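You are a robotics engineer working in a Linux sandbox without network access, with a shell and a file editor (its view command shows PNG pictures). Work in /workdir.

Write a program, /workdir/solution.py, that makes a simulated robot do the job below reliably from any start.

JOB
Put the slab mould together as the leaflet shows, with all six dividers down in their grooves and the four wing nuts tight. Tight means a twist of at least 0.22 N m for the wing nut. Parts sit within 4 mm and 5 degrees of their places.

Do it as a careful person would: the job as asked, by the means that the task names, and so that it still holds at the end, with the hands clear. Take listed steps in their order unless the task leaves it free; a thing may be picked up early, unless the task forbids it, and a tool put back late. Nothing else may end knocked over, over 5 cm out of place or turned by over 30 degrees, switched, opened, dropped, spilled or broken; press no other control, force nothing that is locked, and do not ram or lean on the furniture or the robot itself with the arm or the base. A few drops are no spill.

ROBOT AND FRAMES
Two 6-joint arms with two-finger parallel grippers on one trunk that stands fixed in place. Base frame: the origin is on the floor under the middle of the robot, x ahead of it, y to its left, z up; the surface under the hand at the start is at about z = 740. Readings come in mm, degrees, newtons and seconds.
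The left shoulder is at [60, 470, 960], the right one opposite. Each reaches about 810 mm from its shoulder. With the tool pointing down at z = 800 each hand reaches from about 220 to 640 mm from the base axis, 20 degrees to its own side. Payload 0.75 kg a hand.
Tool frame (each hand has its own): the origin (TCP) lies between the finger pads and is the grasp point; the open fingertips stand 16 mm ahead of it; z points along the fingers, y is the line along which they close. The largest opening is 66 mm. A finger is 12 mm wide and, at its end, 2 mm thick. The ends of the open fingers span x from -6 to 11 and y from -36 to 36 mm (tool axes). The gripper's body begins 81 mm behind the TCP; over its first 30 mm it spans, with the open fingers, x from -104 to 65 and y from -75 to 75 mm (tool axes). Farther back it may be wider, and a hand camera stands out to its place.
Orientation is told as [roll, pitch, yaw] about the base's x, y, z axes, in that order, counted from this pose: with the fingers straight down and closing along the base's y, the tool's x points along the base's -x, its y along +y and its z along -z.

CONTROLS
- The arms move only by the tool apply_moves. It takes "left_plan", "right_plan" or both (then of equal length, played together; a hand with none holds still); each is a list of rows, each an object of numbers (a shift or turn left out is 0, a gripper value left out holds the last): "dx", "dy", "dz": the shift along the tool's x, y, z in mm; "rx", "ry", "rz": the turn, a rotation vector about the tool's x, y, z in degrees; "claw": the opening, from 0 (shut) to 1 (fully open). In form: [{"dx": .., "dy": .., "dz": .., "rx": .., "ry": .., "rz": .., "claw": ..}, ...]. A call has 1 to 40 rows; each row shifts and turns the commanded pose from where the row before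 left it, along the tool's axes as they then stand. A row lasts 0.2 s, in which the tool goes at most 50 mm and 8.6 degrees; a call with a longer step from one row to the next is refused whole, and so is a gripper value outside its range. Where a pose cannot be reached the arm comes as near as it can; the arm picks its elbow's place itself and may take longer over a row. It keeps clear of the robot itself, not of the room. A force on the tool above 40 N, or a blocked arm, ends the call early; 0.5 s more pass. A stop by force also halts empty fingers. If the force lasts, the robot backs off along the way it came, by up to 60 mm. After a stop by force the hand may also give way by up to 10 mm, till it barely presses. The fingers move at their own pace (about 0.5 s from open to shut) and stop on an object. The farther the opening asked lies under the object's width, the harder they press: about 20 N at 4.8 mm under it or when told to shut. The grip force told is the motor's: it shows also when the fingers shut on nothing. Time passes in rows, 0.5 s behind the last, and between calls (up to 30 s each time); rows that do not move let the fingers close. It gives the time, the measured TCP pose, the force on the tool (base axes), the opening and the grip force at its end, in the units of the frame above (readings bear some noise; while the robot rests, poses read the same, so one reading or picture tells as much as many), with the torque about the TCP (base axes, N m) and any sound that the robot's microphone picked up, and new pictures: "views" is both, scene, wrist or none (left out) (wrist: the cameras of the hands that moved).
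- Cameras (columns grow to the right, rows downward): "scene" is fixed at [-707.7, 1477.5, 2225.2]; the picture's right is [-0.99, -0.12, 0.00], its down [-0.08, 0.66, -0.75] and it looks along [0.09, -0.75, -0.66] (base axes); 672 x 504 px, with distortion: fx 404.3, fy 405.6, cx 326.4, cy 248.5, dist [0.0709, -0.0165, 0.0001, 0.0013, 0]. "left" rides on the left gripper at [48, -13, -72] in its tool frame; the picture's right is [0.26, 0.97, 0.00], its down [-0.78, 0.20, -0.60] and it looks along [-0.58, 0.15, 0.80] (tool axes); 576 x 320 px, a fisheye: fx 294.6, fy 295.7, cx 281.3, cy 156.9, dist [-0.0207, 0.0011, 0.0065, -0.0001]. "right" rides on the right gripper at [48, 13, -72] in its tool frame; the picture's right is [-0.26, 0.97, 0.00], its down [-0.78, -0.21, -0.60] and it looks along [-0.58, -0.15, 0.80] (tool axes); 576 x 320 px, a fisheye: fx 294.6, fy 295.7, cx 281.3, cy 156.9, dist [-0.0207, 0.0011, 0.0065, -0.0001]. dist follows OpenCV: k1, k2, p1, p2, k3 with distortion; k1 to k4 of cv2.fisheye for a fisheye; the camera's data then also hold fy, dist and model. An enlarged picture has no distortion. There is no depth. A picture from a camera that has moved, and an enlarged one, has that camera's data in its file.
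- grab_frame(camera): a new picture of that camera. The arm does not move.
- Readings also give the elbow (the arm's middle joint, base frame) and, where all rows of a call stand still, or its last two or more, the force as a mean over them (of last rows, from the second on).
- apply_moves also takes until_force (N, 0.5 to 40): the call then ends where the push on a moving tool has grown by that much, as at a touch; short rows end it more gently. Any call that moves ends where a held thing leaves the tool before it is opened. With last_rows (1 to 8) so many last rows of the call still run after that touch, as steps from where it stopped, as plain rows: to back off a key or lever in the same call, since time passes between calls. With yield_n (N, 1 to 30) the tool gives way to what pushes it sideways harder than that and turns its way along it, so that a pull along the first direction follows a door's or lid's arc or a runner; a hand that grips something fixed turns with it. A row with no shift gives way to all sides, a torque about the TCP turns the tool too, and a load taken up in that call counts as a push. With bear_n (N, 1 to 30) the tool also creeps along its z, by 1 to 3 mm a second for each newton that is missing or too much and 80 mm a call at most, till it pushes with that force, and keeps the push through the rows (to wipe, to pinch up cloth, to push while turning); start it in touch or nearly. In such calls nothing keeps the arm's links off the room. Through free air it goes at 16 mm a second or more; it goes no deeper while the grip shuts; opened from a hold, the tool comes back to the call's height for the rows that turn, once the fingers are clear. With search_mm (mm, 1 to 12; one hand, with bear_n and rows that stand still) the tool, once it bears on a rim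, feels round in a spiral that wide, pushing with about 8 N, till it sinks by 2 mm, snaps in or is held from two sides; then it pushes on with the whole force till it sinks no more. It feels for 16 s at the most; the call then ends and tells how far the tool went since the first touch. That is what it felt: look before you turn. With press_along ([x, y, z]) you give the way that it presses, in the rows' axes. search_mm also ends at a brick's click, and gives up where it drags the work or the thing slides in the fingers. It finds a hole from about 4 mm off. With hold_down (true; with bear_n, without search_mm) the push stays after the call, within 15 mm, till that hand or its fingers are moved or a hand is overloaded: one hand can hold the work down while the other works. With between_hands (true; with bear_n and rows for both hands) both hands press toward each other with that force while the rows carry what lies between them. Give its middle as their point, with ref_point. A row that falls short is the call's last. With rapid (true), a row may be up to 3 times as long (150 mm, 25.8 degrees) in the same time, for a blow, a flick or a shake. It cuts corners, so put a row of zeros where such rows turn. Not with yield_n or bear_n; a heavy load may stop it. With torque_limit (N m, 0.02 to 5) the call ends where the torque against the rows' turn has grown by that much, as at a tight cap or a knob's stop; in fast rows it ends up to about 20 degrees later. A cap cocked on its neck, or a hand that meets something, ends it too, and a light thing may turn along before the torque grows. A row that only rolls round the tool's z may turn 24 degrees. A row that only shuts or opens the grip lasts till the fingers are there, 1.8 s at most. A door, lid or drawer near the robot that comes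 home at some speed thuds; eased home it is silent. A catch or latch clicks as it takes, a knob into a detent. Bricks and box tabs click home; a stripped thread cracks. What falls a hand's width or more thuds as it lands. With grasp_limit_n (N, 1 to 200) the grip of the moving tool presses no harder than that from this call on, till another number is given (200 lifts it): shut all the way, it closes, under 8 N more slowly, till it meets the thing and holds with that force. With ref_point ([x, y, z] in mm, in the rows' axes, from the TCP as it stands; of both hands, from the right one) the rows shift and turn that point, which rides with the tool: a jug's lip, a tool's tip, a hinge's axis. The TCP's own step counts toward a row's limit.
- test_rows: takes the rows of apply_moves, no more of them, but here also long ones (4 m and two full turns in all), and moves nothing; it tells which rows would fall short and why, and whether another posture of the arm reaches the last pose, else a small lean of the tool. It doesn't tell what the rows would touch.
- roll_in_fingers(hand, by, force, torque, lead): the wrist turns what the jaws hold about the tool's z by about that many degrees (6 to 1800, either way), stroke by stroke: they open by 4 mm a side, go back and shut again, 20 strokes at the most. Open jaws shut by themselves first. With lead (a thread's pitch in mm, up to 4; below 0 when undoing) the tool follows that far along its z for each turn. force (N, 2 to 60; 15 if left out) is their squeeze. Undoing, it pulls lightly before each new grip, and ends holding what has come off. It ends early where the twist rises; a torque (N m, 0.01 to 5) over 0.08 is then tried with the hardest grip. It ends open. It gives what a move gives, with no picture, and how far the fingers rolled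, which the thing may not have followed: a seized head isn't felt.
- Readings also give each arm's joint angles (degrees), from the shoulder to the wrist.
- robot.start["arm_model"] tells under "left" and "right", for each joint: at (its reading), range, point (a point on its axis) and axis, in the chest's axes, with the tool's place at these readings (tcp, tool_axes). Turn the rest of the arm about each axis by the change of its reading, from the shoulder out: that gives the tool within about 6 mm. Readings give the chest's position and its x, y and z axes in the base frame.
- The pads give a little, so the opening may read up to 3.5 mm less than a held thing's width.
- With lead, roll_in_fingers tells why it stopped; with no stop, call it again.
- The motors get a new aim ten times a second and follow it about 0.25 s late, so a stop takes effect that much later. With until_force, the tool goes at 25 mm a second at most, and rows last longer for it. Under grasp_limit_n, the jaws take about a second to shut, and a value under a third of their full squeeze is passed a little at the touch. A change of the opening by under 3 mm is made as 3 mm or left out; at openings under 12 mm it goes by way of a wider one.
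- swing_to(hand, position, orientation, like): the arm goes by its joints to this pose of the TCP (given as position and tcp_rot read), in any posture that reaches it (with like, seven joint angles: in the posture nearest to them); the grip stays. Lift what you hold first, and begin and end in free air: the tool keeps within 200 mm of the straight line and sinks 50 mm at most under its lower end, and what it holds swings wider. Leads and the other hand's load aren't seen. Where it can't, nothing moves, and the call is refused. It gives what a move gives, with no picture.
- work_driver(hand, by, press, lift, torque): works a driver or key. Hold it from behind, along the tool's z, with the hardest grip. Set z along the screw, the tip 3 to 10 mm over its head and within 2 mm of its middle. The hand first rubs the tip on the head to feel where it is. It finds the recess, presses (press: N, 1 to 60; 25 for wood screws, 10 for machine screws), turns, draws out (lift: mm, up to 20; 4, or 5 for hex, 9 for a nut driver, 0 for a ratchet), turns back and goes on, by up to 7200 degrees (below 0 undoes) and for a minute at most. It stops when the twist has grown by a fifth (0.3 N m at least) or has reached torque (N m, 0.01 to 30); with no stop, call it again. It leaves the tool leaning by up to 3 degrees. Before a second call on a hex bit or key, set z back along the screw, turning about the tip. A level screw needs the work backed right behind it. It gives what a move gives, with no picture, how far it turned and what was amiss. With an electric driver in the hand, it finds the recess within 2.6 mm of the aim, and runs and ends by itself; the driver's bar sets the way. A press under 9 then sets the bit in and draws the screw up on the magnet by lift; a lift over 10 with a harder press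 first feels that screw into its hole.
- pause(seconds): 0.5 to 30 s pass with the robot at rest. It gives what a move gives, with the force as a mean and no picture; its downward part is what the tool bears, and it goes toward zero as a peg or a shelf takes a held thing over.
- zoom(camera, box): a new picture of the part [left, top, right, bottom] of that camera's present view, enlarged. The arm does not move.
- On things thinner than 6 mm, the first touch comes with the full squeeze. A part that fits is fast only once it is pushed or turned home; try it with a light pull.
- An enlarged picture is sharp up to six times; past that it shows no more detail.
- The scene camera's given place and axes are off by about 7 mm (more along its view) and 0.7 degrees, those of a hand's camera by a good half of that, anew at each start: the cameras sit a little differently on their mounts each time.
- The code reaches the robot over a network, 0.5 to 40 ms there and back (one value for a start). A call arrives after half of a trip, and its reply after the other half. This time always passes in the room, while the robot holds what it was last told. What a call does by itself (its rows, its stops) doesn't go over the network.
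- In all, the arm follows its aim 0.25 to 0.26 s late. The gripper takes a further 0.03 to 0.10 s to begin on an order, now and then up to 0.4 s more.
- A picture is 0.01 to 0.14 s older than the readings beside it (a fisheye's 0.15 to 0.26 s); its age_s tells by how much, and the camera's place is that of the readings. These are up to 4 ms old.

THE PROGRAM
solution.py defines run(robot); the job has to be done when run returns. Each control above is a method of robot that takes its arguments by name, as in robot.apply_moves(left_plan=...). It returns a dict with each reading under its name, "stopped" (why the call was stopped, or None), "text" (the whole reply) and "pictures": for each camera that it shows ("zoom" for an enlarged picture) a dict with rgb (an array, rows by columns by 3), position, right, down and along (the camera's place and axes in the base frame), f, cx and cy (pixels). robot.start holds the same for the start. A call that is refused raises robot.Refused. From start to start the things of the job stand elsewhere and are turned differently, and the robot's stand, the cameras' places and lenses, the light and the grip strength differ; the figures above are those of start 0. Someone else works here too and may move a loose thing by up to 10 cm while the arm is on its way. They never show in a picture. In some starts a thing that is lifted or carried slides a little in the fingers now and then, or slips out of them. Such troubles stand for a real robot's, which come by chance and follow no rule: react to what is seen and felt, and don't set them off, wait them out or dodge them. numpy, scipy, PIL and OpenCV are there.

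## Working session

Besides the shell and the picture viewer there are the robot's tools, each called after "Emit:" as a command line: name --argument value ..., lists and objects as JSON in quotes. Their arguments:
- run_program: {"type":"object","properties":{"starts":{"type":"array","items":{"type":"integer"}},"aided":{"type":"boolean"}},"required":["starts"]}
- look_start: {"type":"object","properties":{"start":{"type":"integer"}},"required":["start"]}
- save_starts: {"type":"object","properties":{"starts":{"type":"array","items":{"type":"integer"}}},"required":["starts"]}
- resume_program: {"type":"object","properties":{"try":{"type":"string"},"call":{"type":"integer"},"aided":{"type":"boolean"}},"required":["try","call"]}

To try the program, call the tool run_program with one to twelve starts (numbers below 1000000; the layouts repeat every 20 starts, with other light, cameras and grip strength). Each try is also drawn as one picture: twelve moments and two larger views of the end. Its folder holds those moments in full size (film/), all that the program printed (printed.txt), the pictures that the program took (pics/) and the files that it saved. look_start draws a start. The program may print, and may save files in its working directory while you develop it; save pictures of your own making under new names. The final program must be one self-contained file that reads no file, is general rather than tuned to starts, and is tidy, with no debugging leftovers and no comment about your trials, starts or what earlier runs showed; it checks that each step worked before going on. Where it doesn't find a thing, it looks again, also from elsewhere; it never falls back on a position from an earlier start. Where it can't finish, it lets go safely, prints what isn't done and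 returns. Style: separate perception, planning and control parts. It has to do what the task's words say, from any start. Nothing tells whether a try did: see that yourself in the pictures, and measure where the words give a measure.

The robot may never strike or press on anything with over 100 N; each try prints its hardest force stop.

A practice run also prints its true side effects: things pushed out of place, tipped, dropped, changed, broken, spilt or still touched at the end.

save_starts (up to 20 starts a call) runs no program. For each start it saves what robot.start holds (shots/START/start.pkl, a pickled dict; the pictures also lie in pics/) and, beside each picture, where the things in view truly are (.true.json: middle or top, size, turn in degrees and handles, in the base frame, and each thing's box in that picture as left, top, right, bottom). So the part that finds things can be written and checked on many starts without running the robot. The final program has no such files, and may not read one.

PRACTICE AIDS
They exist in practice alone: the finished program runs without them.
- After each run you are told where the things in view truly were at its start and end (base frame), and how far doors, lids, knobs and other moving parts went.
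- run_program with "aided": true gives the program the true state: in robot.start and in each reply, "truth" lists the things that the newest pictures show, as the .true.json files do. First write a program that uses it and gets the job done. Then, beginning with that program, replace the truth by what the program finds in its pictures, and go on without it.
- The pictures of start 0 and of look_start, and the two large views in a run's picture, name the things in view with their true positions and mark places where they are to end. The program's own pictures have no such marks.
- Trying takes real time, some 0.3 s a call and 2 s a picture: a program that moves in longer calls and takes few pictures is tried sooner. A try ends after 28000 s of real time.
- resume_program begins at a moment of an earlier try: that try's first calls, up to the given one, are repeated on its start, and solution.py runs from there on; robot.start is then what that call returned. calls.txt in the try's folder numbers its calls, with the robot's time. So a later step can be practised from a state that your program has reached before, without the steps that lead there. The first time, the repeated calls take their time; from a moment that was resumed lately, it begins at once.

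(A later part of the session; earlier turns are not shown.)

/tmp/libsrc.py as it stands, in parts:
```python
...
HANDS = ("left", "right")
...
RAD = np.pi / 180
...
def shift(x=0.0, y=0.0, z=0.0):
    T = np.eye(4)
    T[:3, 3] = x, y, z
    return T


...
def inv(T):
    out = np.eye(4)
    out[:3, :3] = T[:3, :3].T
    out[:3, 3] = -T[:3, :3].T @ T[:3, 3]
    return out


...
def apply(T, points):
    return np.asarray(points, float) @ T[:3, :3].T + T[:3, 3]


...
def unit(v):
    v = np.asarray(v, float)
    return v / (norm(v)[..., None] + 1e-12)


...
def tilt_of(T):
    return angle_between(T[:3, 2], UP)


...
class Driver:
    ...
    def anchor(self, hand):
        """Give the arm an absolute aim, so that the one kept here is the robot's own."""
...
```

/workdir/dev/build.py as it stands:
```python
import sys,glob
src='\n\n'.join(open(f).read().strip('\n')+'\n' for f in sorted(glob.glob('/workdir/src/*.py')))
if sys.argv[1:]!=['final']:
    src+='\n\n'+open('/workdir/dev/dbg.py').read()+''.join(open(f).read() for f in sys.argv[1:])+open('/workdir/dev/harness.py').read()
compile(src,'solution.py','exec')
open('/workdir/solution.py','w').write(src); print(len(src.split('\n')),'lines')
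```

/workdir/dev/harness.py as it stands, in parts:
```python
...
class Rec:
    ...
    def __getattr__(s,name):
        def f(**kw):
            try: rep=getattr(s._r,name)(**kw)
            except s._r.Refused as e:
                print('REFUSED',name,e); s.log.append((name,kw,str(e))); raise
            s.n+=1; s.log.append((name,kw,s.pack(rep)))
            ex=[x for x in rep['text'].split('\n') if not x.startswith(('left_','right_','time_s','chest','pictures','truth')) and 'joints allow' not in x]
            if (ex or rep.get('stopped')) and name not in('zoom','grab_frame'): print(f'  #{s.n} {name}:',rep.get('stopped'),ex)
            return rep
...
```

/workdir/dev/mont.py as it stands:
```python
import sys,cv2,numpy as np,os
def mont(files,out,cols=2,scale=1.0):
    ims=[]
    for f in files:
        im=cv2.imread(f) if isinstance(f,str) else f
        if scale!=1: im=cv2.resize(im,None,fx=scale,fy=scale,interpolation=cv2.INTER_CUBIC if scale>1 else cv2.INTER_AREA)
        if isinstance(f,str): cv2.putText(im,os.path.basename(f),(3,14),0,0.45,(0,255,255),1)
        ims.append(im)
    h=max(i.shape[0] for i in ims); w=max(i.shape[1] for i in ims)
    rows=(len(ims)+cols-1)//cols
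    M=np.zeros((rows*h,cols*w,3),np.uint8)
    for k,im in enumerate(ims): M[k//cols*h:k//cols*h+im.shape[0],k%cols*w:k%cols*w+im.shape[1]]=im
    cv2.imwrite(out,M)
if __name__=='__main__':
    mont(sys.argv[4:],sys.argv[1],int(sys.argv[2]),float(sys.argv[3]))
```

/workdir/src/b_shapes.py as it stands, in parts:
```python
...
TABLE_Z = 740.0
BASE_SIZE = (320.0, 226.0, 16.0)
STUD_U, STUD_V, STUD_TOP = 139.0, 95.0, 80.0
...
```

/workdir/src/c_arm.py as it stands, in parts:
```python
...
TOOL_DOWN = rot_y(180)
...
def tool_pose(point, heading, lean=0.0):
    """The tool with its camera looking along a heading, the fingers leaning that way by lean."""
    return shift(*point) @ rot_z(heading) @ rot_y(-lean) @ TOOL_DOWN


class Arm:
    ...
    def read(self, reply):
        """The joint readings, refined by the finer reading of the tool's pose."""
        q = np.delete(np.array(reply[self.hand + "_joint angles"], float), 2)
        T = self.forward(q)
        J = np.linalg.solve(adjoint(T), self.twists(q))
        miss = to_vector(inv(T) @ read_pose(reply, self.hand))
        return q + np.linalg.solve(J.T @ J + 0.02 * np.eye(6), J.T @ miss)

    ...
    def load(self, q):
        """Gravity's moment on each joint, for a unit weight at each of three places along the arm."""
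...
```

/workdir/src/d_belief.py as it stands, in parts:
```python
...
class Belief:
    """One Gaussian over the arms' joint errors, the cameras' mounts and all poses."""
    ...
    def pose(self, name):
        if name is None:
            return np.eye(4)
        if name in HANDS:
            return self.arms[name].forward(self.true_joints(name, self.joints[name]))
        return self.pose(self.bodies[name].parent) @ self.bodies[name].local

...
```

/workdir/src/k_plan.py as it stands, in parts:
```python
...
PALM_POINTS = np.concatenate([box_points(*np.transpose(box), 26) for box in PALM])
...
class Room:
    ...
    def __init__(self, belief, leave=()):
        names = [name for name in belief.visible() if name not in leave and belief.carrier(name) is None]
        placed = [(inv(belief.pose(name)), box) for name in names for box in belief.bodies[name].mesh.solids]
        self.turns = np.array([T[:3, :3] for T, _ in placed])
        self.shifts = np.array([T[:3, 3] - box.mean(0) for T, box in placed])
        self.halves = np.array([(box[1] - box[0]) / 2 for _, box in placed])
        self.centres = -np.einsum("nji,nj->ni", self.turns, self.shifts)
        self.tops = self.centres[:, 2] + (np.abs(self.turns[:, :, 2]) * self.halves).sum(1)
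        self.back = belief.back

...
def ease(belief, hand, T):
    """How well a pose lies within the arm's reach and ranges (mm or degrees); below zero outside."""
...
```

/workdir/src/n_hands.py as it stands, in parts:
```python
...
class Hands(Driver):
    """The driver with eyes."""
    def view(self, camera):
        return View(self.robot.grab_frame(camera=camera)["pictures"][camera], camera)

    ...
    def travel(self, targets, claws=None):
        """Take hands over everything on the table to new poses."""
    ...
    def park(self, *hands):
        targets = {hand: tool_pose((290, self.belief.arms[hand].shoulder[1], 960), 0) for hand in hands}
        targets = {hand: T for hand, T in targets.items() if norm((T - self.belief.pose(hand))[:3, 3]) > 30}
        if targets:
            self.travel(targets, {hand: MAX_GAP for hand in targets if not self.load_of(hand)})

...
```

```bash
cd /workdir; grep -v "stops so far" runs/011_start0/printed.txt | cut -c1-260 | sed -n 1,140p; ls runs/011_start0 | head -20
```

```text
base to [365.    31.73] -89.99999999999999
  #21 apply_moves: stopped in row 15 (left hand): the held thing left the tool; the commanded pose is now the measured one ['stopped in row 15 (left hand): the held thing left the tool; the commanded pose is now the measured one']
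base at [379.46  32.9 ] -92.53720297971515
== side 2 side + (np.float64(11.576138915715555), 'left', (0, 0, -16))
#33 grip l p [420.22 363.17 790.49] lag [-0.02  0.29  0.28] F [2.13, -1.23, 3.77] gap 19.5 20.0
#35 lifted l p [418.48 364.57 817.91] lag [0. 0. 0.] F [-0.2, 0.06, -4.69] gap 19.5 19.9
      ends [ 0.  0.  0. -0. -0. -0.] inhand [0.56 1.23 0.36 1.08 0.01 0.03] doubt [0.3  0.21 0.19 0.17 0.22 0.09]
#37 over l p [474.02  33.59 872.96] lag [0. 0. 0.] F [-8.08, 7.69, -1.24] gap 19.5 20.2
      ends [ 0.45 -0.02 74.24  0.41  2.48 78.69] inhand [ 0.79  1.17  0.34  0.99  0.01 -0.04] doubt [0.87 0.37 0.66 0.25 0.21 0.18]
#44 hover l p [476.23  33.46 869.09] lag [0. 0. 0.] F [-7.3, 7.0, -2.6] gap 19.5 19.8
      ends [-0.36 -1.5  72.79 -0.37 -0.45 72.63] inhand [ 0.84  1.12  0.36  0.9  -0.1  -0.07] doubt [1.66 1.85 2.   0.44 0.35 0.35]
      true ([476.0, 28.0, 856.0], 88.0, 2) [475.54  28.33 853.71] 87.58299866627476
#47 pressed l p [475.44  32.91 856.68] lag [ 0.02  0.63 -3.11] F [-3.91, 3.03, -0.27] gap 19.5 20.4
      ends [-1.18 -0.26 60.92 -1.18 -0.58 59.73] inhand [ 0.82  0.99  0.38  0.81 -0.09 -0.21] doubt [0.73 0.32 0.61 0.23 0.22 0.16]
#49 down l p [475.05  31.06 798.89] lag [ 0.38  2.65 -5.43] F [0.19, -1.45, 1.01] gap 19.5 19.9
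      ends [-3.93 -1.02  3.96 -3.98  1.22  9.14] inhand [ 0.14  1.16  4.35  0.84 -1.67  0.41] doubt [1.67 0.27 1.13 0.33 0.99 0.4 ]
#50 open l p [473.27  32.85 796.09] lag [ 2.1   0.91 -2.59] F [-4.9, 4.02, 1.09] gap 29.4 0.0
#53 left l p [472.89  31.32 858.68] lag [ 0.39  0.71 -2.62] F [-0.64, 0.59, -2.56] gap 65.4 0.0
      ends [ 0.27 -0.87 -0.3   0.26 -1.19  1.22] inhand  doubt [0.42 0.32 0.5  0.32 0.19 0.1 ]
      seen (61, 1.0)
== side 3 side - (np.float64(0.0), 'left', (0, 0, 0))
#61 grip l p [414.93 413.04 790.95] lag [-0.58 -0.47 -0.07] F [-4.54, 0.64, 1.59] gap 19.5 20.4
#63 lifted l p [413.65 413.48 819.64] lag [0. 0. 0.] F [-0.62, 0.3, -5.04] gap 19.5 19.9
      ends [-0. -0.  0.  0.  0. -0.] inhand [ 1.   -0.22  1.37 -0.53 -0.2   0.24] doubt [0.75 0.44 0.36 0.27 0.17 0.17]
#65 over l p [284.88  34.7  876.42] lag [0. 0. 0.] F [-3.41, 6.63, -1.47] gap 19.5 19.2
      ends [-0.63 -1.3  80.41 -0.65  1.77 78.95] inhand [ 1.11 -0.05  1.23 -0.33 -0.23  0.2 ] doubt [0.55 0.32 0.42 0.18 0.16 0.15]
#71 hover l p [285.61  34.08 864.93] lag [0. 0. 0.] F [0.8, -2.4, -4.1] gap 19.5 19.9
      ends [-0.12  0.31 68.07 -0.12  0.55 68.57] inhand [ 1.05  0.05  1.39 -0.26 -0.23  0.24] doubt [0.73 0.75 0.51 0.15 0.16 0.22]
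      true ([285.0, 36.0, 850.0], -92.0, 0) [285.93  36.16 849.32] -92.32220031293002
#74 pressed l p [287.26  32.37 857.95] lag [-1.7   1.04 -4.58] F [2.02, -2.54, 1.24] gap 19.5 20.2
      ends [ 1.38  3.07 60.46  1.37  1.21 62.03] inhand [ 1.    0.02  1.29 -0.21 -0.14  0.07] doubt [0.48 0.25 0.4  0.16 0.17 0.15]
#77 hover l p [285.14  34.2  865.23] lag [0. 0. 0.] F [-0.36, 0.09, -4.46] gap 19.5 20.1
      ends [-0.65 -0.97 69.24 -0.65  0.15 68.01] inhand [ 1.    0.07  1.38 -0.23 -0.17  0.13] doubt [0.34 0.18 0.29 0.1  0.11 0.11]
      true ([284.0, 36.0, 850.0], -92.0, 0) [285.4   36.37 849.62] -92.11895360653193
#80 pressed l p [289.08  32.29 859.54] lag [-3.45  1.06 -6.14] F [0.94, -1.29, 2.03] gap 19.5 20.5
      ends [ 1.54  4.22 61.51  1.52  3.81 64.09] inhand [ 0.84  0.06  1.28 -0.16  0.23  0.1 ] doubt [0.45 0.24 0.38 0.14 0.17 0.14]
#87 hover l p [285.67  32.1  866.9 ] lag [0. 0. 0.] F [0.3, -2.1, -0.1] gap 19.5 19.9
      ends [ 2.06  1.36 69.27  2.05 -0.27 71.26] inhand [ 1.04  0.12  1.38 -0.17 -0.21  0.18] doubt [1.58 1.14 1.21 0.26 0.35 0.24]
      true ([285.0, 34.0, 851.0], -92.0, 0) [286.04  34.09 851.27] -92.64012877440064
#90 pressed l p [285.59  33.9  854.87] lag [-0.29 -0.28 -1.74] F [0.0, 0.49, -0.54] gap 19.5 19.9
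      ends [-0.25  0.2  57.73 -0.25  0.37 58.53] inhand [ 1.08  0.09  1.25 -0.12 -0.26  0.06] doubt [0.47 0.24 0.4  0.14 0.17 0.14]
#92 down l p [285.44  33.53 798.12] lag [-0.53 -0.39 -4.24] F [-0.18, 1.42, 10.58] gap 19.5 19.7
      ends [-0.81  1.16  0.84 -0.82 -1.04  1.97] inhand [ 1.3   0.1   1.27 -0.08 -0.71 -0.14] doubt [0.61 0.22 0.44 0.16 0.18 0.18]
#93 open l p [285.14  33.62 793.86] lag [-0.26 -0.42  0.02] F [-0.03, 0.72, 2.94] gap 29.4 0.0
#96 left l p [284.29  34.27 851.28] lag [-0.4   0.21 -1.29] F [-0.55, 0.71, -2.83] gap 65.4 0.0
      ends [0.28 0.11 0.5  0.28 0.1  1.53] inhand  doubt [0.35 0.22 0.43 0.17 0.15 0.1 ]
      seen (129, 0.8992248062015504)
== end 0 end - (np.float64(0.0), 'left', (0, 0, 0))
#103 grip l p [478.14 275.43 795.71] lag [-0.31 -0.31 -0.11] F [-0.75, 0.06, -0.12] gap 11.2 19.9
#105 lifted l p [477.25 275.7  822.63] lag [0. 0. 0.] F [-0.37, -0.02, -3.92] gap 11.2 20.2
      ends [ 0. -0. -0. -0.  0.  0.] inhand [ 0.02  0.02  0.16 -0.25 -0.34 -0.69] doubt [0.3  0.15 0.25 0.13 0.18 0.1 ]
#107 over l p [386.99 151.72 871.07] lag [0. 0. 0.] F [0.79, -0.68, 1.29] gap 11.2 20.1
      ends [-3.75 -0.3  68.36 -3.76  0.53 69.37] inhand [ 1.05  0.04 -0.25 -0.32 -1.3  -0.69] doubt [0.23 0.21 0.21 0.09 0.16 0.07]
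#110 hover l p [383.   151.65 857.5 ] lag [0. 0. 0.] F [1.36, -0.48, 1.34] gap 11.2 19.9
      ends [-0.24  0.56 55.98 -0.24 -0.1  54.9 ] inhand [ 0.89  0.07 -0.13 -0.32 -1.12 -0.66] doubt [0.18 0.16 0.16 0.06 0.11 0.06]
      true ([386.0, 151.0, 837.0], 178.0, 1) [386.12 151.23 836.44] 177.61280406592238
#113 pressed l p [383.32 151.88 844.74] lag [-0.25  0.06  0.57] F [0.17, -0.89, 0.32] gap 11.2 20.6
      ends [ 0.7  -0.15 41.51  0.69  0.03 43.12] inhand [ 1.33  0.06 -0.47 -0.4  -1.48 -0.65] doubt [0.31 0.2  0.26 0.1  0.18 0.1 ]
#115 down l p [384.12 150.93 803.7 ] lag [-0.63  0.21 -4.06] F [-1.52, 1.92, 12.55] gap 11.2 20.6
      ends [-0.54  0.34  0.54 -0.56  0.88  2.76] inhand [ 1.42 -0.08 -0.1  -0.56 -2.05 -0.46] doubt [0.3  0.2  0.27 0.11 0.19 0.1 ]
#116 open l p [384.24 150.78 798.83] lag [-0.77  0.38  0.8 ] F [0.17, -0.05, 3.52] gap 22.3 0.0
#119 left l p [384.45 151.25 856.99] lag [-0.7   0.31 -1.3 ] F [-0.74, 0.06, -2.77] gap 66.0 0.1
      ends [-0.05 -0.07 -0.73 -0.08 -0.31  2.32] inhand  doubt [0.32 0.18 0.4  0.16 0.24 0.1 ]
      seen (127, 0.5748031496062992)
== end 1 end + (np.float64(46.083740169801594), 'left', (-45, 180, -20))
#125 grip l p [422.97 317.06 793.31] lag [-0.41 -1.08  0.44] F [0.38, -0.59, 3.03] gap 11.2 19.9
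#127 lifted l p [421.21 318.32 821.44] lag [0. 0. 0.] F [-0.61, -0.21, -3.97] gap 11.2 19.9
      ends [-0. -0.  0.  0.  0. -0.] inhand [-1.6  -0.38  0.94  0.34 -0.2  -0.54] doubt [0.26 0.23 0.33 0.11 0.17 0.13]
#129 over l p [321.18 -86.29 866.  ] lag [0. 0. 0.] F [0.22, -0.63, 1.33] gap 11.2 20.2
      ends [-4.39 -1.33 65.78 -4.4  -0.2  67.32] inhand [-1.62 -0.36  0.56  0.21 -0.14 -0.25] doubt [0.18 0.13 0.28 0.08 0.16 0.09]
#136 hover l p [325.38 -87.73 856.5 ] lag [0. 0. 0.] F [2.3, -4.2, -0.2] gap 11.2 19.8
      ends [-0.12 -2.81 56.74 -0.12 -3.74 57.31] inhand [-1.66 -0.41  0.69  0.15 -0.02 -0.14] doubt [1.05 1.26 1.57 0.27 0.18 0.16]
      true ([375.0, -89.0, 839.0], -2.0, 1) [375.27 -90.49 838.02] -2.485756316826677
#139 pressed l p [325.33 -85.15 844.68] lag [ 0.78  0.01 -1.7 ] F [-2.85, 8.66, -0.06] gap 11.2 20.0
      ends [-0.49 -0.4  44.81 -0.49  0.62 44.71] inhand [-1.66 -0.48  0.46  0.07 -0.05 -0.13] doubt [0.19 0.16 0.31 0.1  0.17 0.1 ]
#141 down l p [325.79 -85.92 802.64] lag [ 0.19  1.27 -5.61] F [0.66, -0.92, 1.65] gap 11.2 20.1
      ends [ 0.15 -0.44  3.03  0.15 -0.78  3.44] inhand [-1.58 -0.48  0.84  0.28 -0.06 -0.47] doubt [0.2  0.14 0.33 0.12 0.2  0.13]
#142 open l p [325.68 -85.5  800.98] lag [ 0.29  0.86 -3.99] F [0.0, 0.45, 1.66] gap 22.3 0.1
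#145 left l p [326.65 -85.31 863.56] lag [-0.64  0.35 -5.29] F [-0.69, 2.78, -2.16] gap 65.7 0.0
      ends [-0.25  0.25  1.77 -0.26 -1.58  1.15] inhand  doubt [0.23 0.21 0.47 0.2  0.27 0.12]
      seen (119, 0.40336134453781514)
== long 0 long 0 (np.float64(3.5564905775931632), 'right', (0, 0, -4))
#153 grip r p [ 383.17 -191.3   796.31] lag [-0.1   0.78  0.19] F [0.23, 0.84, 2.69] gap 3.1 20.2
#155 lifted r p [ 382.55 -192.24  824.28] lag [0. 0. 0.] F [0.27, 0.25, -3.43] gap 3.1 20.1
      ends [-0. -0.  0.  0.  0. -0.] inhand [-0.07  0.22  1.73  0.41  0.25  0.11] doubt [0.28 0.12 0.24 0.11 0.2  0.07]
#157 over r p [348.28  24.87 862.1 ] lag [0. 0. 0.] F [-2.58, -5.23, 0.28] gap 3.1 20.3
      ends [ 5.98 -4.59 56.06  5.88 -5.9  62.82] inhand [ 0.38  0.15  1.18  0.4  -0.04  0.04] doubt [0.25 0.16 0.26 0.13 0.19 0.06]
#162 hover r p [353.9   29.84 858.16] lag [0. 0. 0.] F [1.1, 2.1, -1.1] gap 3.1 20.0
      ends [-0.56  0.48 55.82 -0.56  0.35 55.14] inhand [ 0.65  0.14  1.07  0.35 -0.18  0.04] doubt [0.15 0.13 0.17 0.09 0.11 0.04]
      true ([352.0, 34.0, 837.0], -93.0, 1) [353.88  33.17 836.48] -92.87556308774242
#165 pressed r p [354.33  30.61 849.  ] lag [-0.74 -1.15 -3.2 ] F [3.28, 5.44, 0.71] gap 3.1 20.1
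      ends [-1.53  1.28 46.9  -1.54  0.87 45.26] inhand [ 0.74  0.09  0.8   0.39 -0.29 -0.01] doubt [0.31 0.15 0.31 0.14 0.24 0.07]
#167 down r p [354.68  31.9  804.87] lag [-0.84 -1.63 -5.42] F [0.05, 0.44, 3.94] gap 3.1 20.1
      ends [-2.41  1.1   2.62 -2.41  0.77  2.14] inhand [ 0.8   0.04  1.22  0.2  -0.73 -0.1 ] doubt [0.31 0.16 0.31 0.17 0.25 0.07]
#168 open r p [354.66  32.05 802.2 ] lag [-0.71 -1.65 -2.39] F [0.64, 2.27, 1.96] gap 13.9 0.0
#171 left r p [355.3   31.38 860.78] lag [-0.6  -0.4  -1.65] F [0.85, 0.78, -2.53] gap 65.7 0.0
      ends [-1.61  0.2  -0.93 -1.64  0.26  2.9 ] inhand  doubt [0.32 0.23 0.46 0.25 0.26 0.06]
      seen (122, 0.6885245901639344)
== long 1 long 1 (np.float64(10.923401950287314), 'right', (0, 0, -16))
#178 grip r p [ 388.38 -231.1   794.73] lag [ 0.21  0.02 -0.09] F [2.71, 2.02, -0.23] gap 3.1 20.2
#180 lifted r p [ 386.36 -231.39  823.72] lag [0. 0. 0.] F [-0.69, -0.27, -3.15] gap 3.1 20.0
      ends [ 0.  0.  0.  0. -0. -0.] inhand [ 0.68  0.83  1.63 -0.25  0.65  2.18] doubt [0.36 0.16 0.3  0.15 0.37 0.11]
#182 over r p [410.82  27.53 867.32] lag [0. 0. 0.] F [0.97, 0.91, 1.52] gap 3.1 20.1
      ends [-0.53  0.06 64.76 -0.56  0.75 68.39] inhand [ 1.41  0.71  2.05 -0.42 -0.2   2.16] doubt [0.27 0.15 0.29 0.14 0.31 0.09]
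#189 hover r p [408.77  27.66 858.27] lag [0. 0. 0.] F [-3.0, -5.6, -1.2] gap 3.1 20.0
      ends [-1.3  -2.02 56.78 -1.31 -0.93 56.46] inhand [ 2.56  0.63  0.98 -0.39 -1.49  2.17] doubt [1.91 2.29 1.95 0.39 0.42 0.32]
      true ([407.0, 33.0, 838.0], -95.0, 1) [410.11  32.15 837.62] -92.59176960921775
#192 pressed r p [408.18  29.13 848.31] lag [ 1.74 -2.22 -3.92] F [0.0, 0.66, -1.04] gap 3.1 19.7
      ends [-1.21 -0.88 40.02 -1.89 -3.64 57.64] inhand [ 4.21  0.5   3.19  0.53 -6.09  1.27] doubt [0.27 0.12 0.19 0.13 0.35 0.08]
#199 hover r p [411.25  24.89 855.17] lag [0. 0. 0.] F [6.7, 10.4, 0.1] gap 3.1 19.9
      ends [-0.91  0.99 56.77 -0.91  0.34 55.35] inhand [ 4.37  0.46  3.18  0.45 -6.21  1.25] doubt [1.48 1.46 1.59 0.31 0.4  0.17]
      true ([410.0, 31.0, 836.0], -95.0, 8) [411.83  31.22 837.06] -93.11480843473002
#202 pressed r p [408.99  25.95 845.73] lag [ 1.56 -1.39 -3.72] F [2.69, 5.66, 0.66] gap 3.1 19.6
      ends [-2.21 -2.01 47.04 -2.23 -0.54 44.91] inhand [ 4.31  0.36  2.54  0.44 -5.86  1.28] doubt [0.34 0.12 0.21 0.13 0.45 0.09]
#206 hover r p [409.9   24.48 855.07] lag [0. 0. 0.] F [-1.1, 1.5, -3.0] gap 3.1 19.9
      ends [-0.26 -0.35 55.35 -0.26 -1.06 54.21] inhand [ 4.37  0.32  2.07  0.39 -5.57  1.07] doubt [0.15 0.09 0.12 0.08 0.18 0.04]
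      true ([409.0, 31.0, 836.0], -95.0, 9) [410.28  30.42 835.78] -93.17660406643847
#209 pressed r p [417.    19.69 848.57] lag [-6.28  4.85 -5.26] F [2.35, 2.82, 0.9] gap 3.1 20.1
      ends [ 4.8   7.85 47.67  4.78  5.5  48.29] inhand [ 4.53  0.25  1.82  0.41 -5.62  1.14] doubt [0.34 0.11 0.22 0.12 0.43 0.08]
#216 hover r p [413.23  25.25 857.62] lag [0. 0. 0.] F [-0.8, -0.8, 0.9] gap 3.1 19.8
      ends [-1.03  3.37 57.88 -1.03  2.48 56.3 ] inhand [ 4.09  0.26  1.84  0.42 -5.05  1.32] doubt [1.42 1.61 1.17 0.33 0.35 0.36]
      true ([412.0, 31.0, 838.0], -95.0, 9) [413.75  31.13 838.09] -93.25231595380677
#219 pressed r p [404.86  27.07 842.39] lag [ 6.05 -2.57  0.78] F [0.18, 0.93, -0.53] gap 3.1 19.9
      ends [-1.26 -9.13 40.23 -1.34 -3.65 43.4 ] inhand [ 4.5   0.22  1.89  0.38 -5.6   1.87] doubt [0.25 0.11 0.22 0.13 0.32 0.08]
#221 down r p [411.46  33.04 825.66] lag [ -1.18  -8.36 -28.04] F [-3.35, -5.7, 21.47] gap 3.4 19.7
      ends [-9.44  0.85 30.33 -9.67  1.12 19.88] inhand [ 5.01  0.28  1.69 -0.27 -4.95  1.73] doubt [0.3  0.14 0.22 0.16 0.37 0.09]
#222 open r p [407.67  25.53 797.51] lag [ 2.7  -0.76  0.48] F [0.22, 0.22, 4.55] gap 14.3 0.1
#225 left r p [405.08  24.42 852.24] lag [ 0.28 -0.41 -0.44] F [0.46, 0.35, -2.87] gap 65.7 0.0
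      ends [-0.04 -1.91  3.34 -0.1  -5.81 -0.13] inhand  doubt [0.39 0.18 0.66 0.21 0.35 0.06]
      seen (149, 0.5637583892617449)
== short 2 short 3 (np.float64(0.0), 'right', (0, 0, 0))
#231 grip r p [ 389.74 -269.75  796.28] lag [0.26 0.41 0.34] F [2.21, 0.65, 3.53] gap 3.1 20.3
#233 lifted r p [ 388.81 -268.78  825.64] lag [0. 0. 0.] F [-0.53, -0.09, -3.34] gap 3.1 20.2
      ends [-0. -0.  0.  0.  0. -0.] inhand [ 0.47 -0.14  1.71 -0.15 -0.32 -0.03] doubt [0.58 0.21 0.53 0.14 0.39 0.17]
#235 over r p [380.07 -38.3  866.76] lag [0. 0. 0.] F [-1.84, -2.53, 0.85] gap 3.1 19.8
      ends [-1.49 -1.94 64.12 -1.5  -4.16 65.12] inhand [ 0.44 -0.12  1.86 -0.14 -0.33  0.05] doubt [0.41 0.11 0.6  0.12 0.48 0.09]
#242 hover r p [382.84 -35.15 858.34] lag [0. 0. 0.] F [1.7, 3.1, 1.2] gap 3.1 19.8
      ends [ 0.67  1.05 55.8   0.67 -0.04 56.48] inhand [ 0.56 -0.02  1.78 -0.03 -0.69  0.11] doubt [1.18 1.06 1.07 0.23 0.46 0.26]
      true ([378.0, -36.0, 835.0], -3.0, 0) [379.92 -34.99 837.14] -2.4281772817792175
#245 pressed r p [379.81 -35.56 846.7 ] lag [ 2.22  0.12 -1.7 ] F [-0.93, -0.25, -0.97] gap 3.1 20.4
calls.txt
film
film.png
log.pkl
o0000_0.jpg
o0004_0.jpg
o0006_0.jpg
o0008_0.jpg
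o0010_0.jpg
o0012_0.jpg
o0014_0.jpg
o0016_0.jpg
o0017_0.jpg
o0024_0.jpg
o0025_0.jpg
o0028_0.jpg
o0032_0.jpg
o0035_0.jpg
o0037_0.jpg
o0041_0.jpg
```

```bash
cd /workdir/runs/011_start0; ls o01[7-9]* o02[0-2]*; python3 ../../dev/mont.py /tmp/m.png 2 0.9 o0177_0.jpg o0180_0.jpg o0182_0.jpg o0192_0.jpg o0209_0.jpg o0225_0.jpg
```

```text
o0171_0.jpg
o0173_0.jpg
o0177_0.jpg
o0180_0.jpg
o0182_0.jpg
o0186_0.jpg
o0187_0.jpg
o0192_0.jpg
o0196_0.jpg
o0197_0.jpg
o0202_0.jpg
o0205_0.jpg
o0206_0.jpg
o0209_0.jpg
o0213_0.jpg
o0214_0.jpg
o0219_0.jpg
o0221_0.jpg
o0225_0.jpg
o0227_0.jpg
```

View /tmp/m.png

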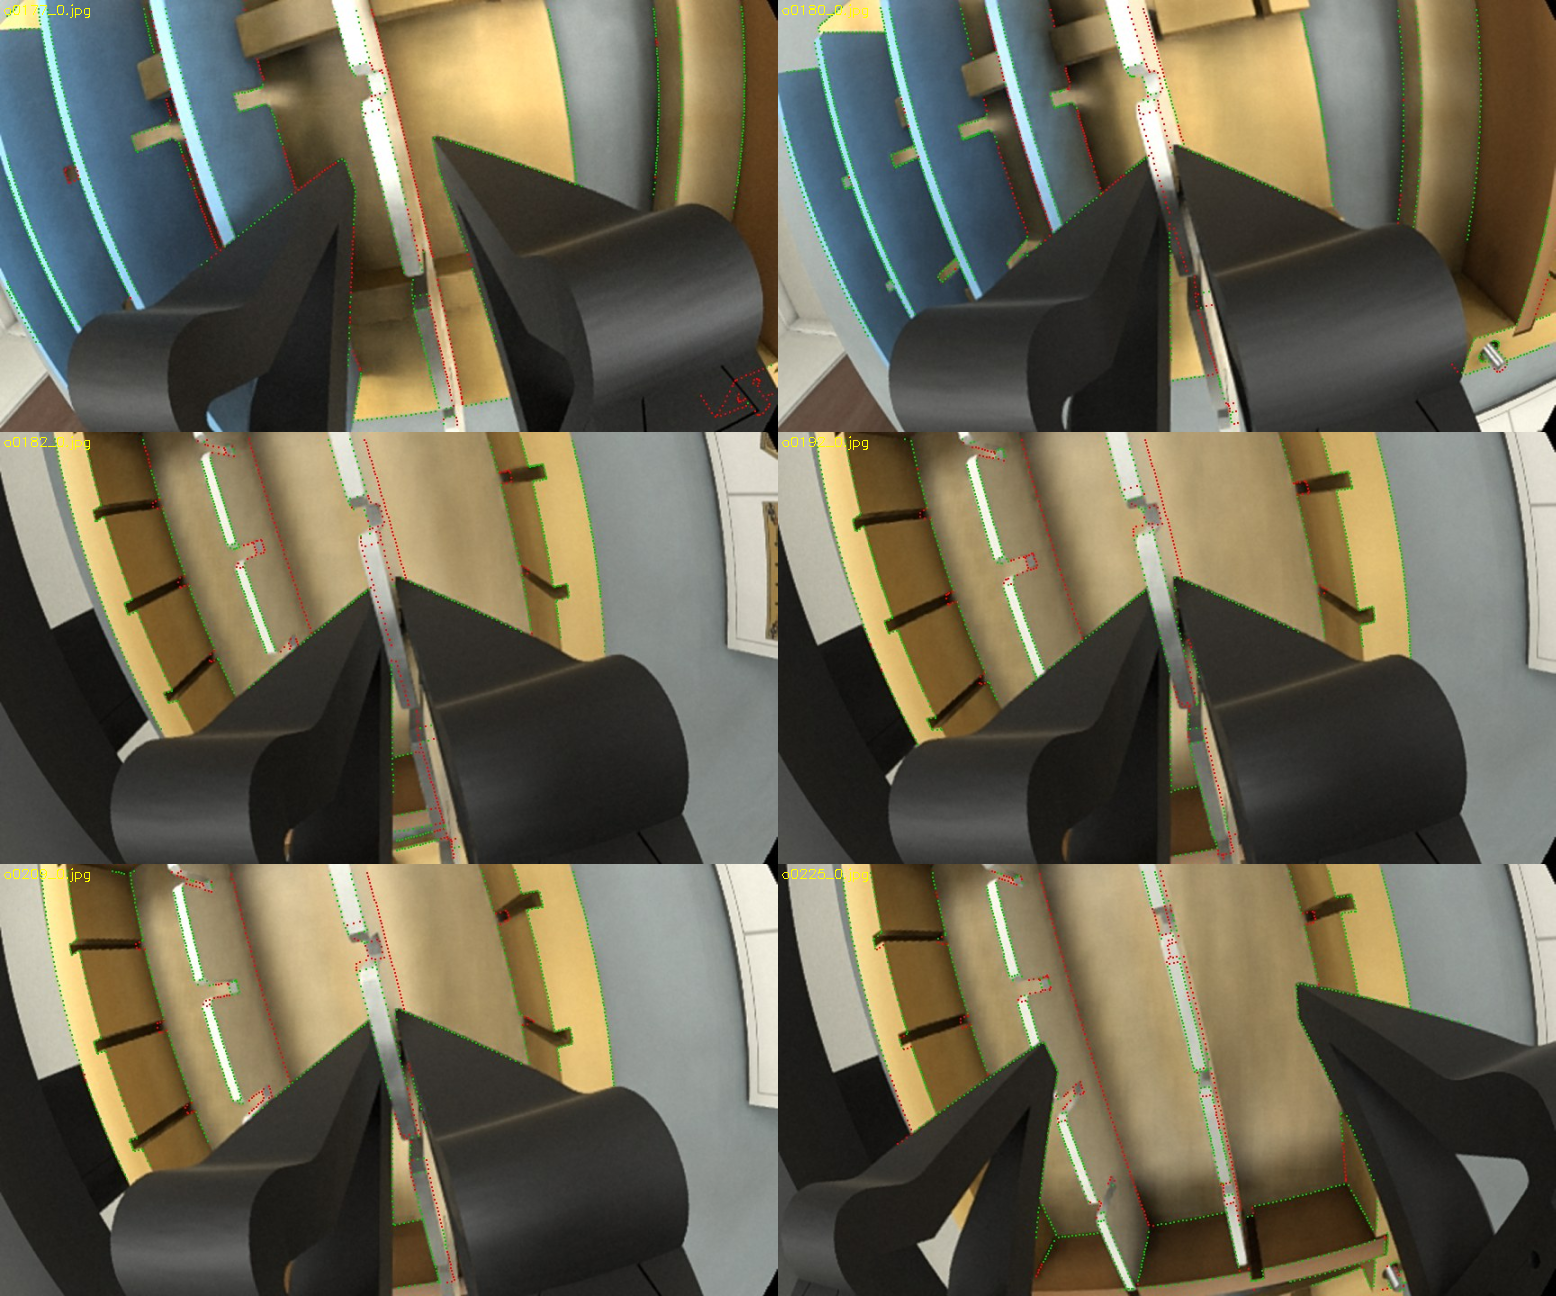

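```bash
cd /workdir; grep -v "stops so far" runs/011_start0/printed.txt | cut -c1-200 | sed -n '140,400p' | grep -A1 -E "pressed|down|==" | grep -v "^--" | head -40; python3 -c "import mujoco" 2>&1 | tail -1; python3 - <<'E'
import pickle,numpy as np,cv2
np.set_printoptions(suppress=True,precision=2,linewidth=170)
ims=[]
for s in range(20):
    st=pickle.load(open(f'/workdir/shots/{s}/start.pkl','rb')); p=st['pictures']['scene']
    if s<8: print(s,np.array(p['position']),np.array(p['along']),p['f'],p['rgb'].shape)
    if s in(1,4,7,12,14,18): ims.append(cv2.resize(p['rgb'][120:360,150:490,::-1],None,fx=1.6,fy=1.6,interpolation=cv2.INTER_CUBIC))
cv2.imwrite('/tmp/m.png',np.vstack([np.hstack(ims[:3]),np.hstack(ims[3:])]))
print(st['arm_model']['left']['range'])
E
```

```text
#245 pressed r p [379.81 -35.56 846.7 ] lag [ 2.22  0.12 -1.7 ] F [-0.93, -0.25, -0.97] gap 3.1 20.4
      ends [-2.51 -0.19 45.31 -2.53 -0.67 43.18] inhand [ 0.5  -0.02  1.49  0.13 -0.33 -0.13] doubt [0.95 0.12 0.9  0.18 0.85 0.17]
#247 down r p [383.83 -33.72 824.39] lag [ -2.7   -1.02 -25.48] F [-4.96, -9.11, 23.37] gap 3.4 19.7
      ends [ 1.42  2.75 25.45  1.4   0.31 24.19] inhand [-0.41 -0.18  4.44  1.15  0.52 -0.78] doubt [0.45 0.14 1.11 0.27 0.94 0.17]
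== short 3 short 2 (np.float64(4.802319876901388), 'right', (0, 180, -8))
#258 grip r p [ 386.19 -311.1   796.46] lag [ 0.05  0.26 -0.26] F [4.11, 2.62, -0.89] gap 3.1 20.0
#272 pressed r p [375.97  13.7  848.57] lag [ 1.04 -2.64 -2.08] F [-0.61, 2.47, 13.17] gap 6.8 20.1
      ends [-1.13  0.33 43.81 -1.18  3.49 46.64] inhand [ 0.3   0.36  0.19  0.56 -1.6   0.43] doubt [1.16 0.14 1.1  0.23 1.74 0.17]
#274 down r p [377.47  18.59 844.18] lag [0. 0. 0.] F [0.2, 2.3, 4.5] gap 10.5 19.9
      ends [ 0.3   7.54 40.65  0.29  7.7  41.58] inhand [ 0.48  0.42  0.42  0.32 -0.56  0.04] doubt [1.41 0.16 1.46 0.31 2.53 0.25]
== short 4 short 1 (np.float64(29.94146302687904), 'right', (0, 0, -20))
#285 grip r p [ 399.75 -349.7   794.87] lag [ 0.25 -0.32 -0.23] F [4.47, 2.67, -0.42] gap 3.1 20.0
#297 pressed r p [379.83  60.52 855.64] lag [ -1.78  -2.32 -11.64] F [-0.51, 1.93, 7.52] gap 3.1 20.1
      ends [-4.25 -1.   51.54 -4.31 -4.44 54.43] inhand [-1.18 -0.08 -0.67  0.41 -2.99 -0.65] doubt [0.46 0.11 0.96 0.15 1.18 0.14]
#307 pressed r p [376.17  60.37 854.44] lag [-1.64 -2.27 -9.58] F [0.77, 3.69, 10.86] gap 3.1 19.5
      ends [-0.89 -3.15 60.24 -1.79 -2.02 42.39] inhand [-0.36 -0.09 -1.28  0.78  2.56  0.28] doubt [0.27 0.12 1.02 0.15 1.42 0.21]
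#317 pressed r p [380.86  58.19 846.99] lag [-2.09 -0.08 -0.74] F [-6.21, -12.96, 2.54] gap 3.1 19.9
      ends [-1.39  0.71 43.37 -1.4   1.   45.2 ] inhand [ 0.49 -0.49 -0.28 -0.33  0.64  0.74] doubt [0.95 0.11 1.06 0.15 1.49 0.19]
#319 down r p [383.06  59.88 822.92] lag [ -3.65  -0.4  -22.98] F [-7.0, -11.38, 19.44] gap 4.0 20.1
      ends [-4.17 -0.7  30.68 -5.32  0.46 10.39] inhand [ 0.47 -0.49 -0.13 -0.3   6.04  1.35] doubt [1.38 0.15 1.32 0.23 1.94 0.3 ]
== short 5 short 0 (np.float64(inf), 'right', (0, 0, 0))
0 [-707.7 1477.5 2225.2] [ 0.09 -0.75 -0.66] 404.3 (504, 672, 3)
1 [-764.2 1359.2 1777.5] [ 0.19 -0.84 -0.51] 323.3 (504, 672, 3)
2 [-427.7 1159.9 2118.2] [ 0.01 -0.67 -0.74] 326.4 (504, 672, 3)
3 [-963.2 1669.9 2052.1] [ 0.18 -0.81 -0.56] 409.3 (504, 672, 3)
4 [-1225.4  1563.2  2116.6] [ 0.33 -0.76 -0.56] 415.4 (504, 672, 3)
5 [-1289.3  1466.6  2153.2] [ 0.36 -0.74 -0.58] 420.5 (504, 672, 3)
6 [-305.5  978.5 2292.4] [-0.07 -0.53 -0.84] 343.0 (504, 672, 3)
7 [-1045.8  1445.8  2142. ] [ 0.26 -0.77 -0.58] 407.4 (504, 672, 3)
[[-175.0, 175.0], [-104.0, 70.0], [0.0, 0.0], [2.0, 178.0], [-175.0, 175.0], [-105.0, 126.0], [-175.0, 175.0]]
```

View /tmp/m.png

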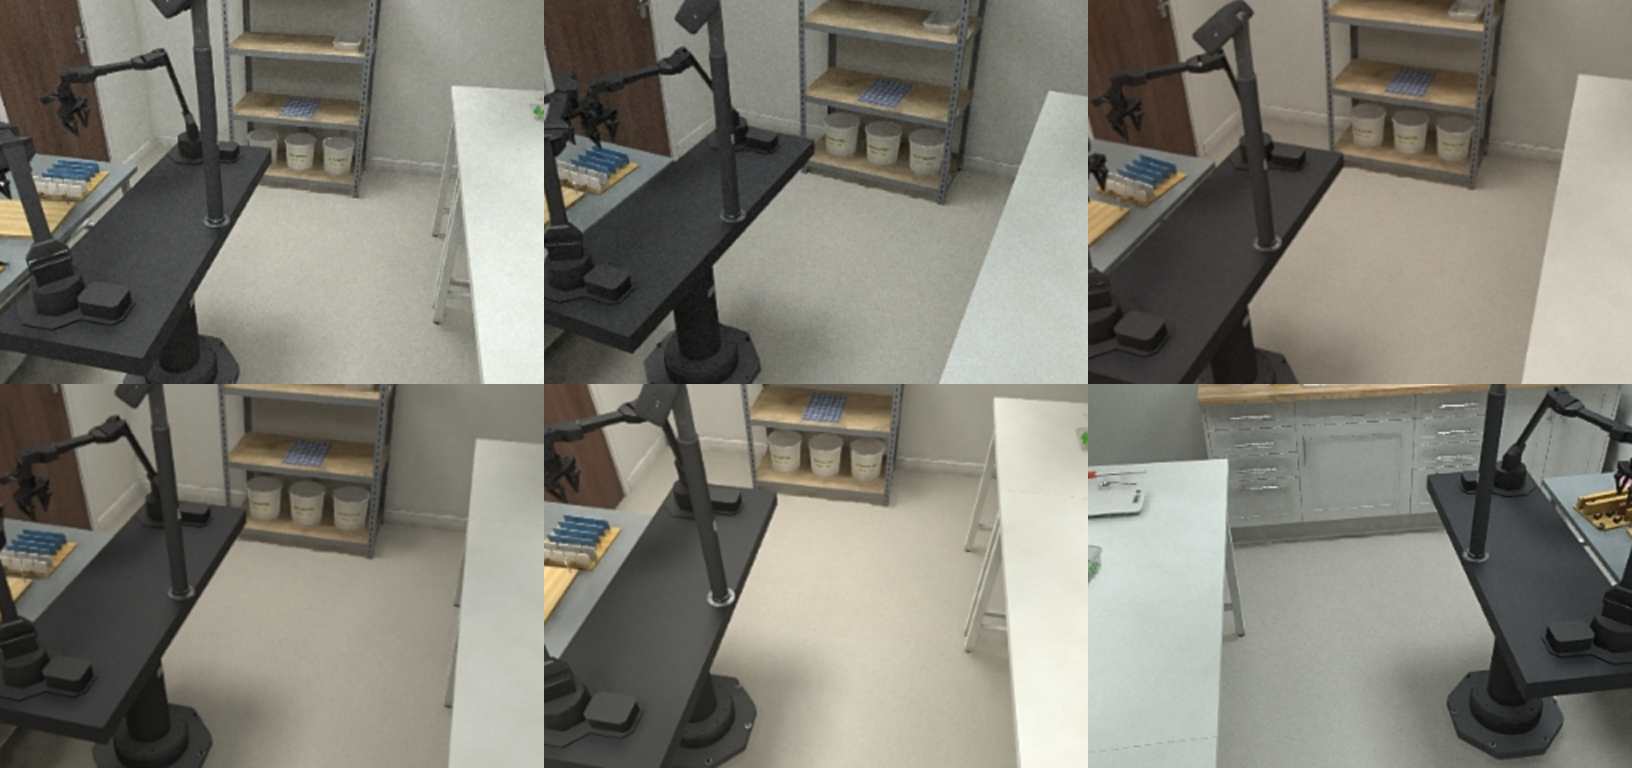

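```bash
cd /workdir; sed -i 's/^BASE_SIZE = (320.0, 226.0, 16.0)/BASE_SIZE = (320.0, 226.0, 18.0)/' src/b_shapes.py
cat >> src/k_plan.py <<'E'


def viewpoint(belief, hand, target, distance, heading=None):
    """A pose from which the hand's camera sees a point from a distance, as steeply as reach allows."""
    mount = belief.bodies[hand + " camera"].local
    spot = apply(mount, distance * unit((0, -0.1, 1)))
    if heading is None:
        away = target - belief.arms[hand].shoulder
        heading = np.arctan2(away[1], away[0]) / RAD
    poses = [tool_pose(target, heading, lean) @ shift(*-spot) for lean in range(-28, 25, 4)]
    spares = [min(ease(belief, hand, T), 20, apply(T, PALM_POINTS)[:, 0].min() - 150) for T in poses]
    return poses[int(np.argmax(spares))]
E
python3 - <<'E'
import re
s=open('/workdir/src/k_plan.py').read()
s=s.replace('''        placed = [(inv(belief.pose(name)), box) for name in names for box in belief.bodies[name].mesh.solids]
''','''        placed = [(inv(belief.pose(name)), box) for name in names for box in belief.bodies[name].mesh.solids]
        placed = placed or [(shift(z=-TABLE_Z), np.array([(200, -600, 0), (800, 600, 2 * STUD_TOP)]))]
''')
open('/workdir/src/k_plan.py','w').write(s)
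s=open('/workdir/dev/harness.py').read()
s=s.replace("'pictures','truth'))","'pictures','truth','stops so far'))")
open('/workdir/dev/harness.py','w').write(s)
E
cat > dev/x4.py <<'E'
def run(robot):
    B=Belief(robot.start); D=Hands(robot,B)
    for h in HANDS: D.anchor(h)
    D.park(*HANDS)
    for h,spots in (('left',((470,430,470),(480,130,470),(300,200,380),(400,420,280))),('right',((460,-200,470),(480,90,470),(300,-200,380)))):
        for x,y,d in spots:
            T=viewpoint(B,h,np.array([x,y,TABLE_Z]),d); print(h,x,y,T[:3,3],tilt_of(T@TOOL_DOWN),ease(B,h,T))
            D.travel({h:T}); D.view(h)
        D.park(h)
E
python3 dev/build.py dev/x4.py
```

```text
1313 lines
```

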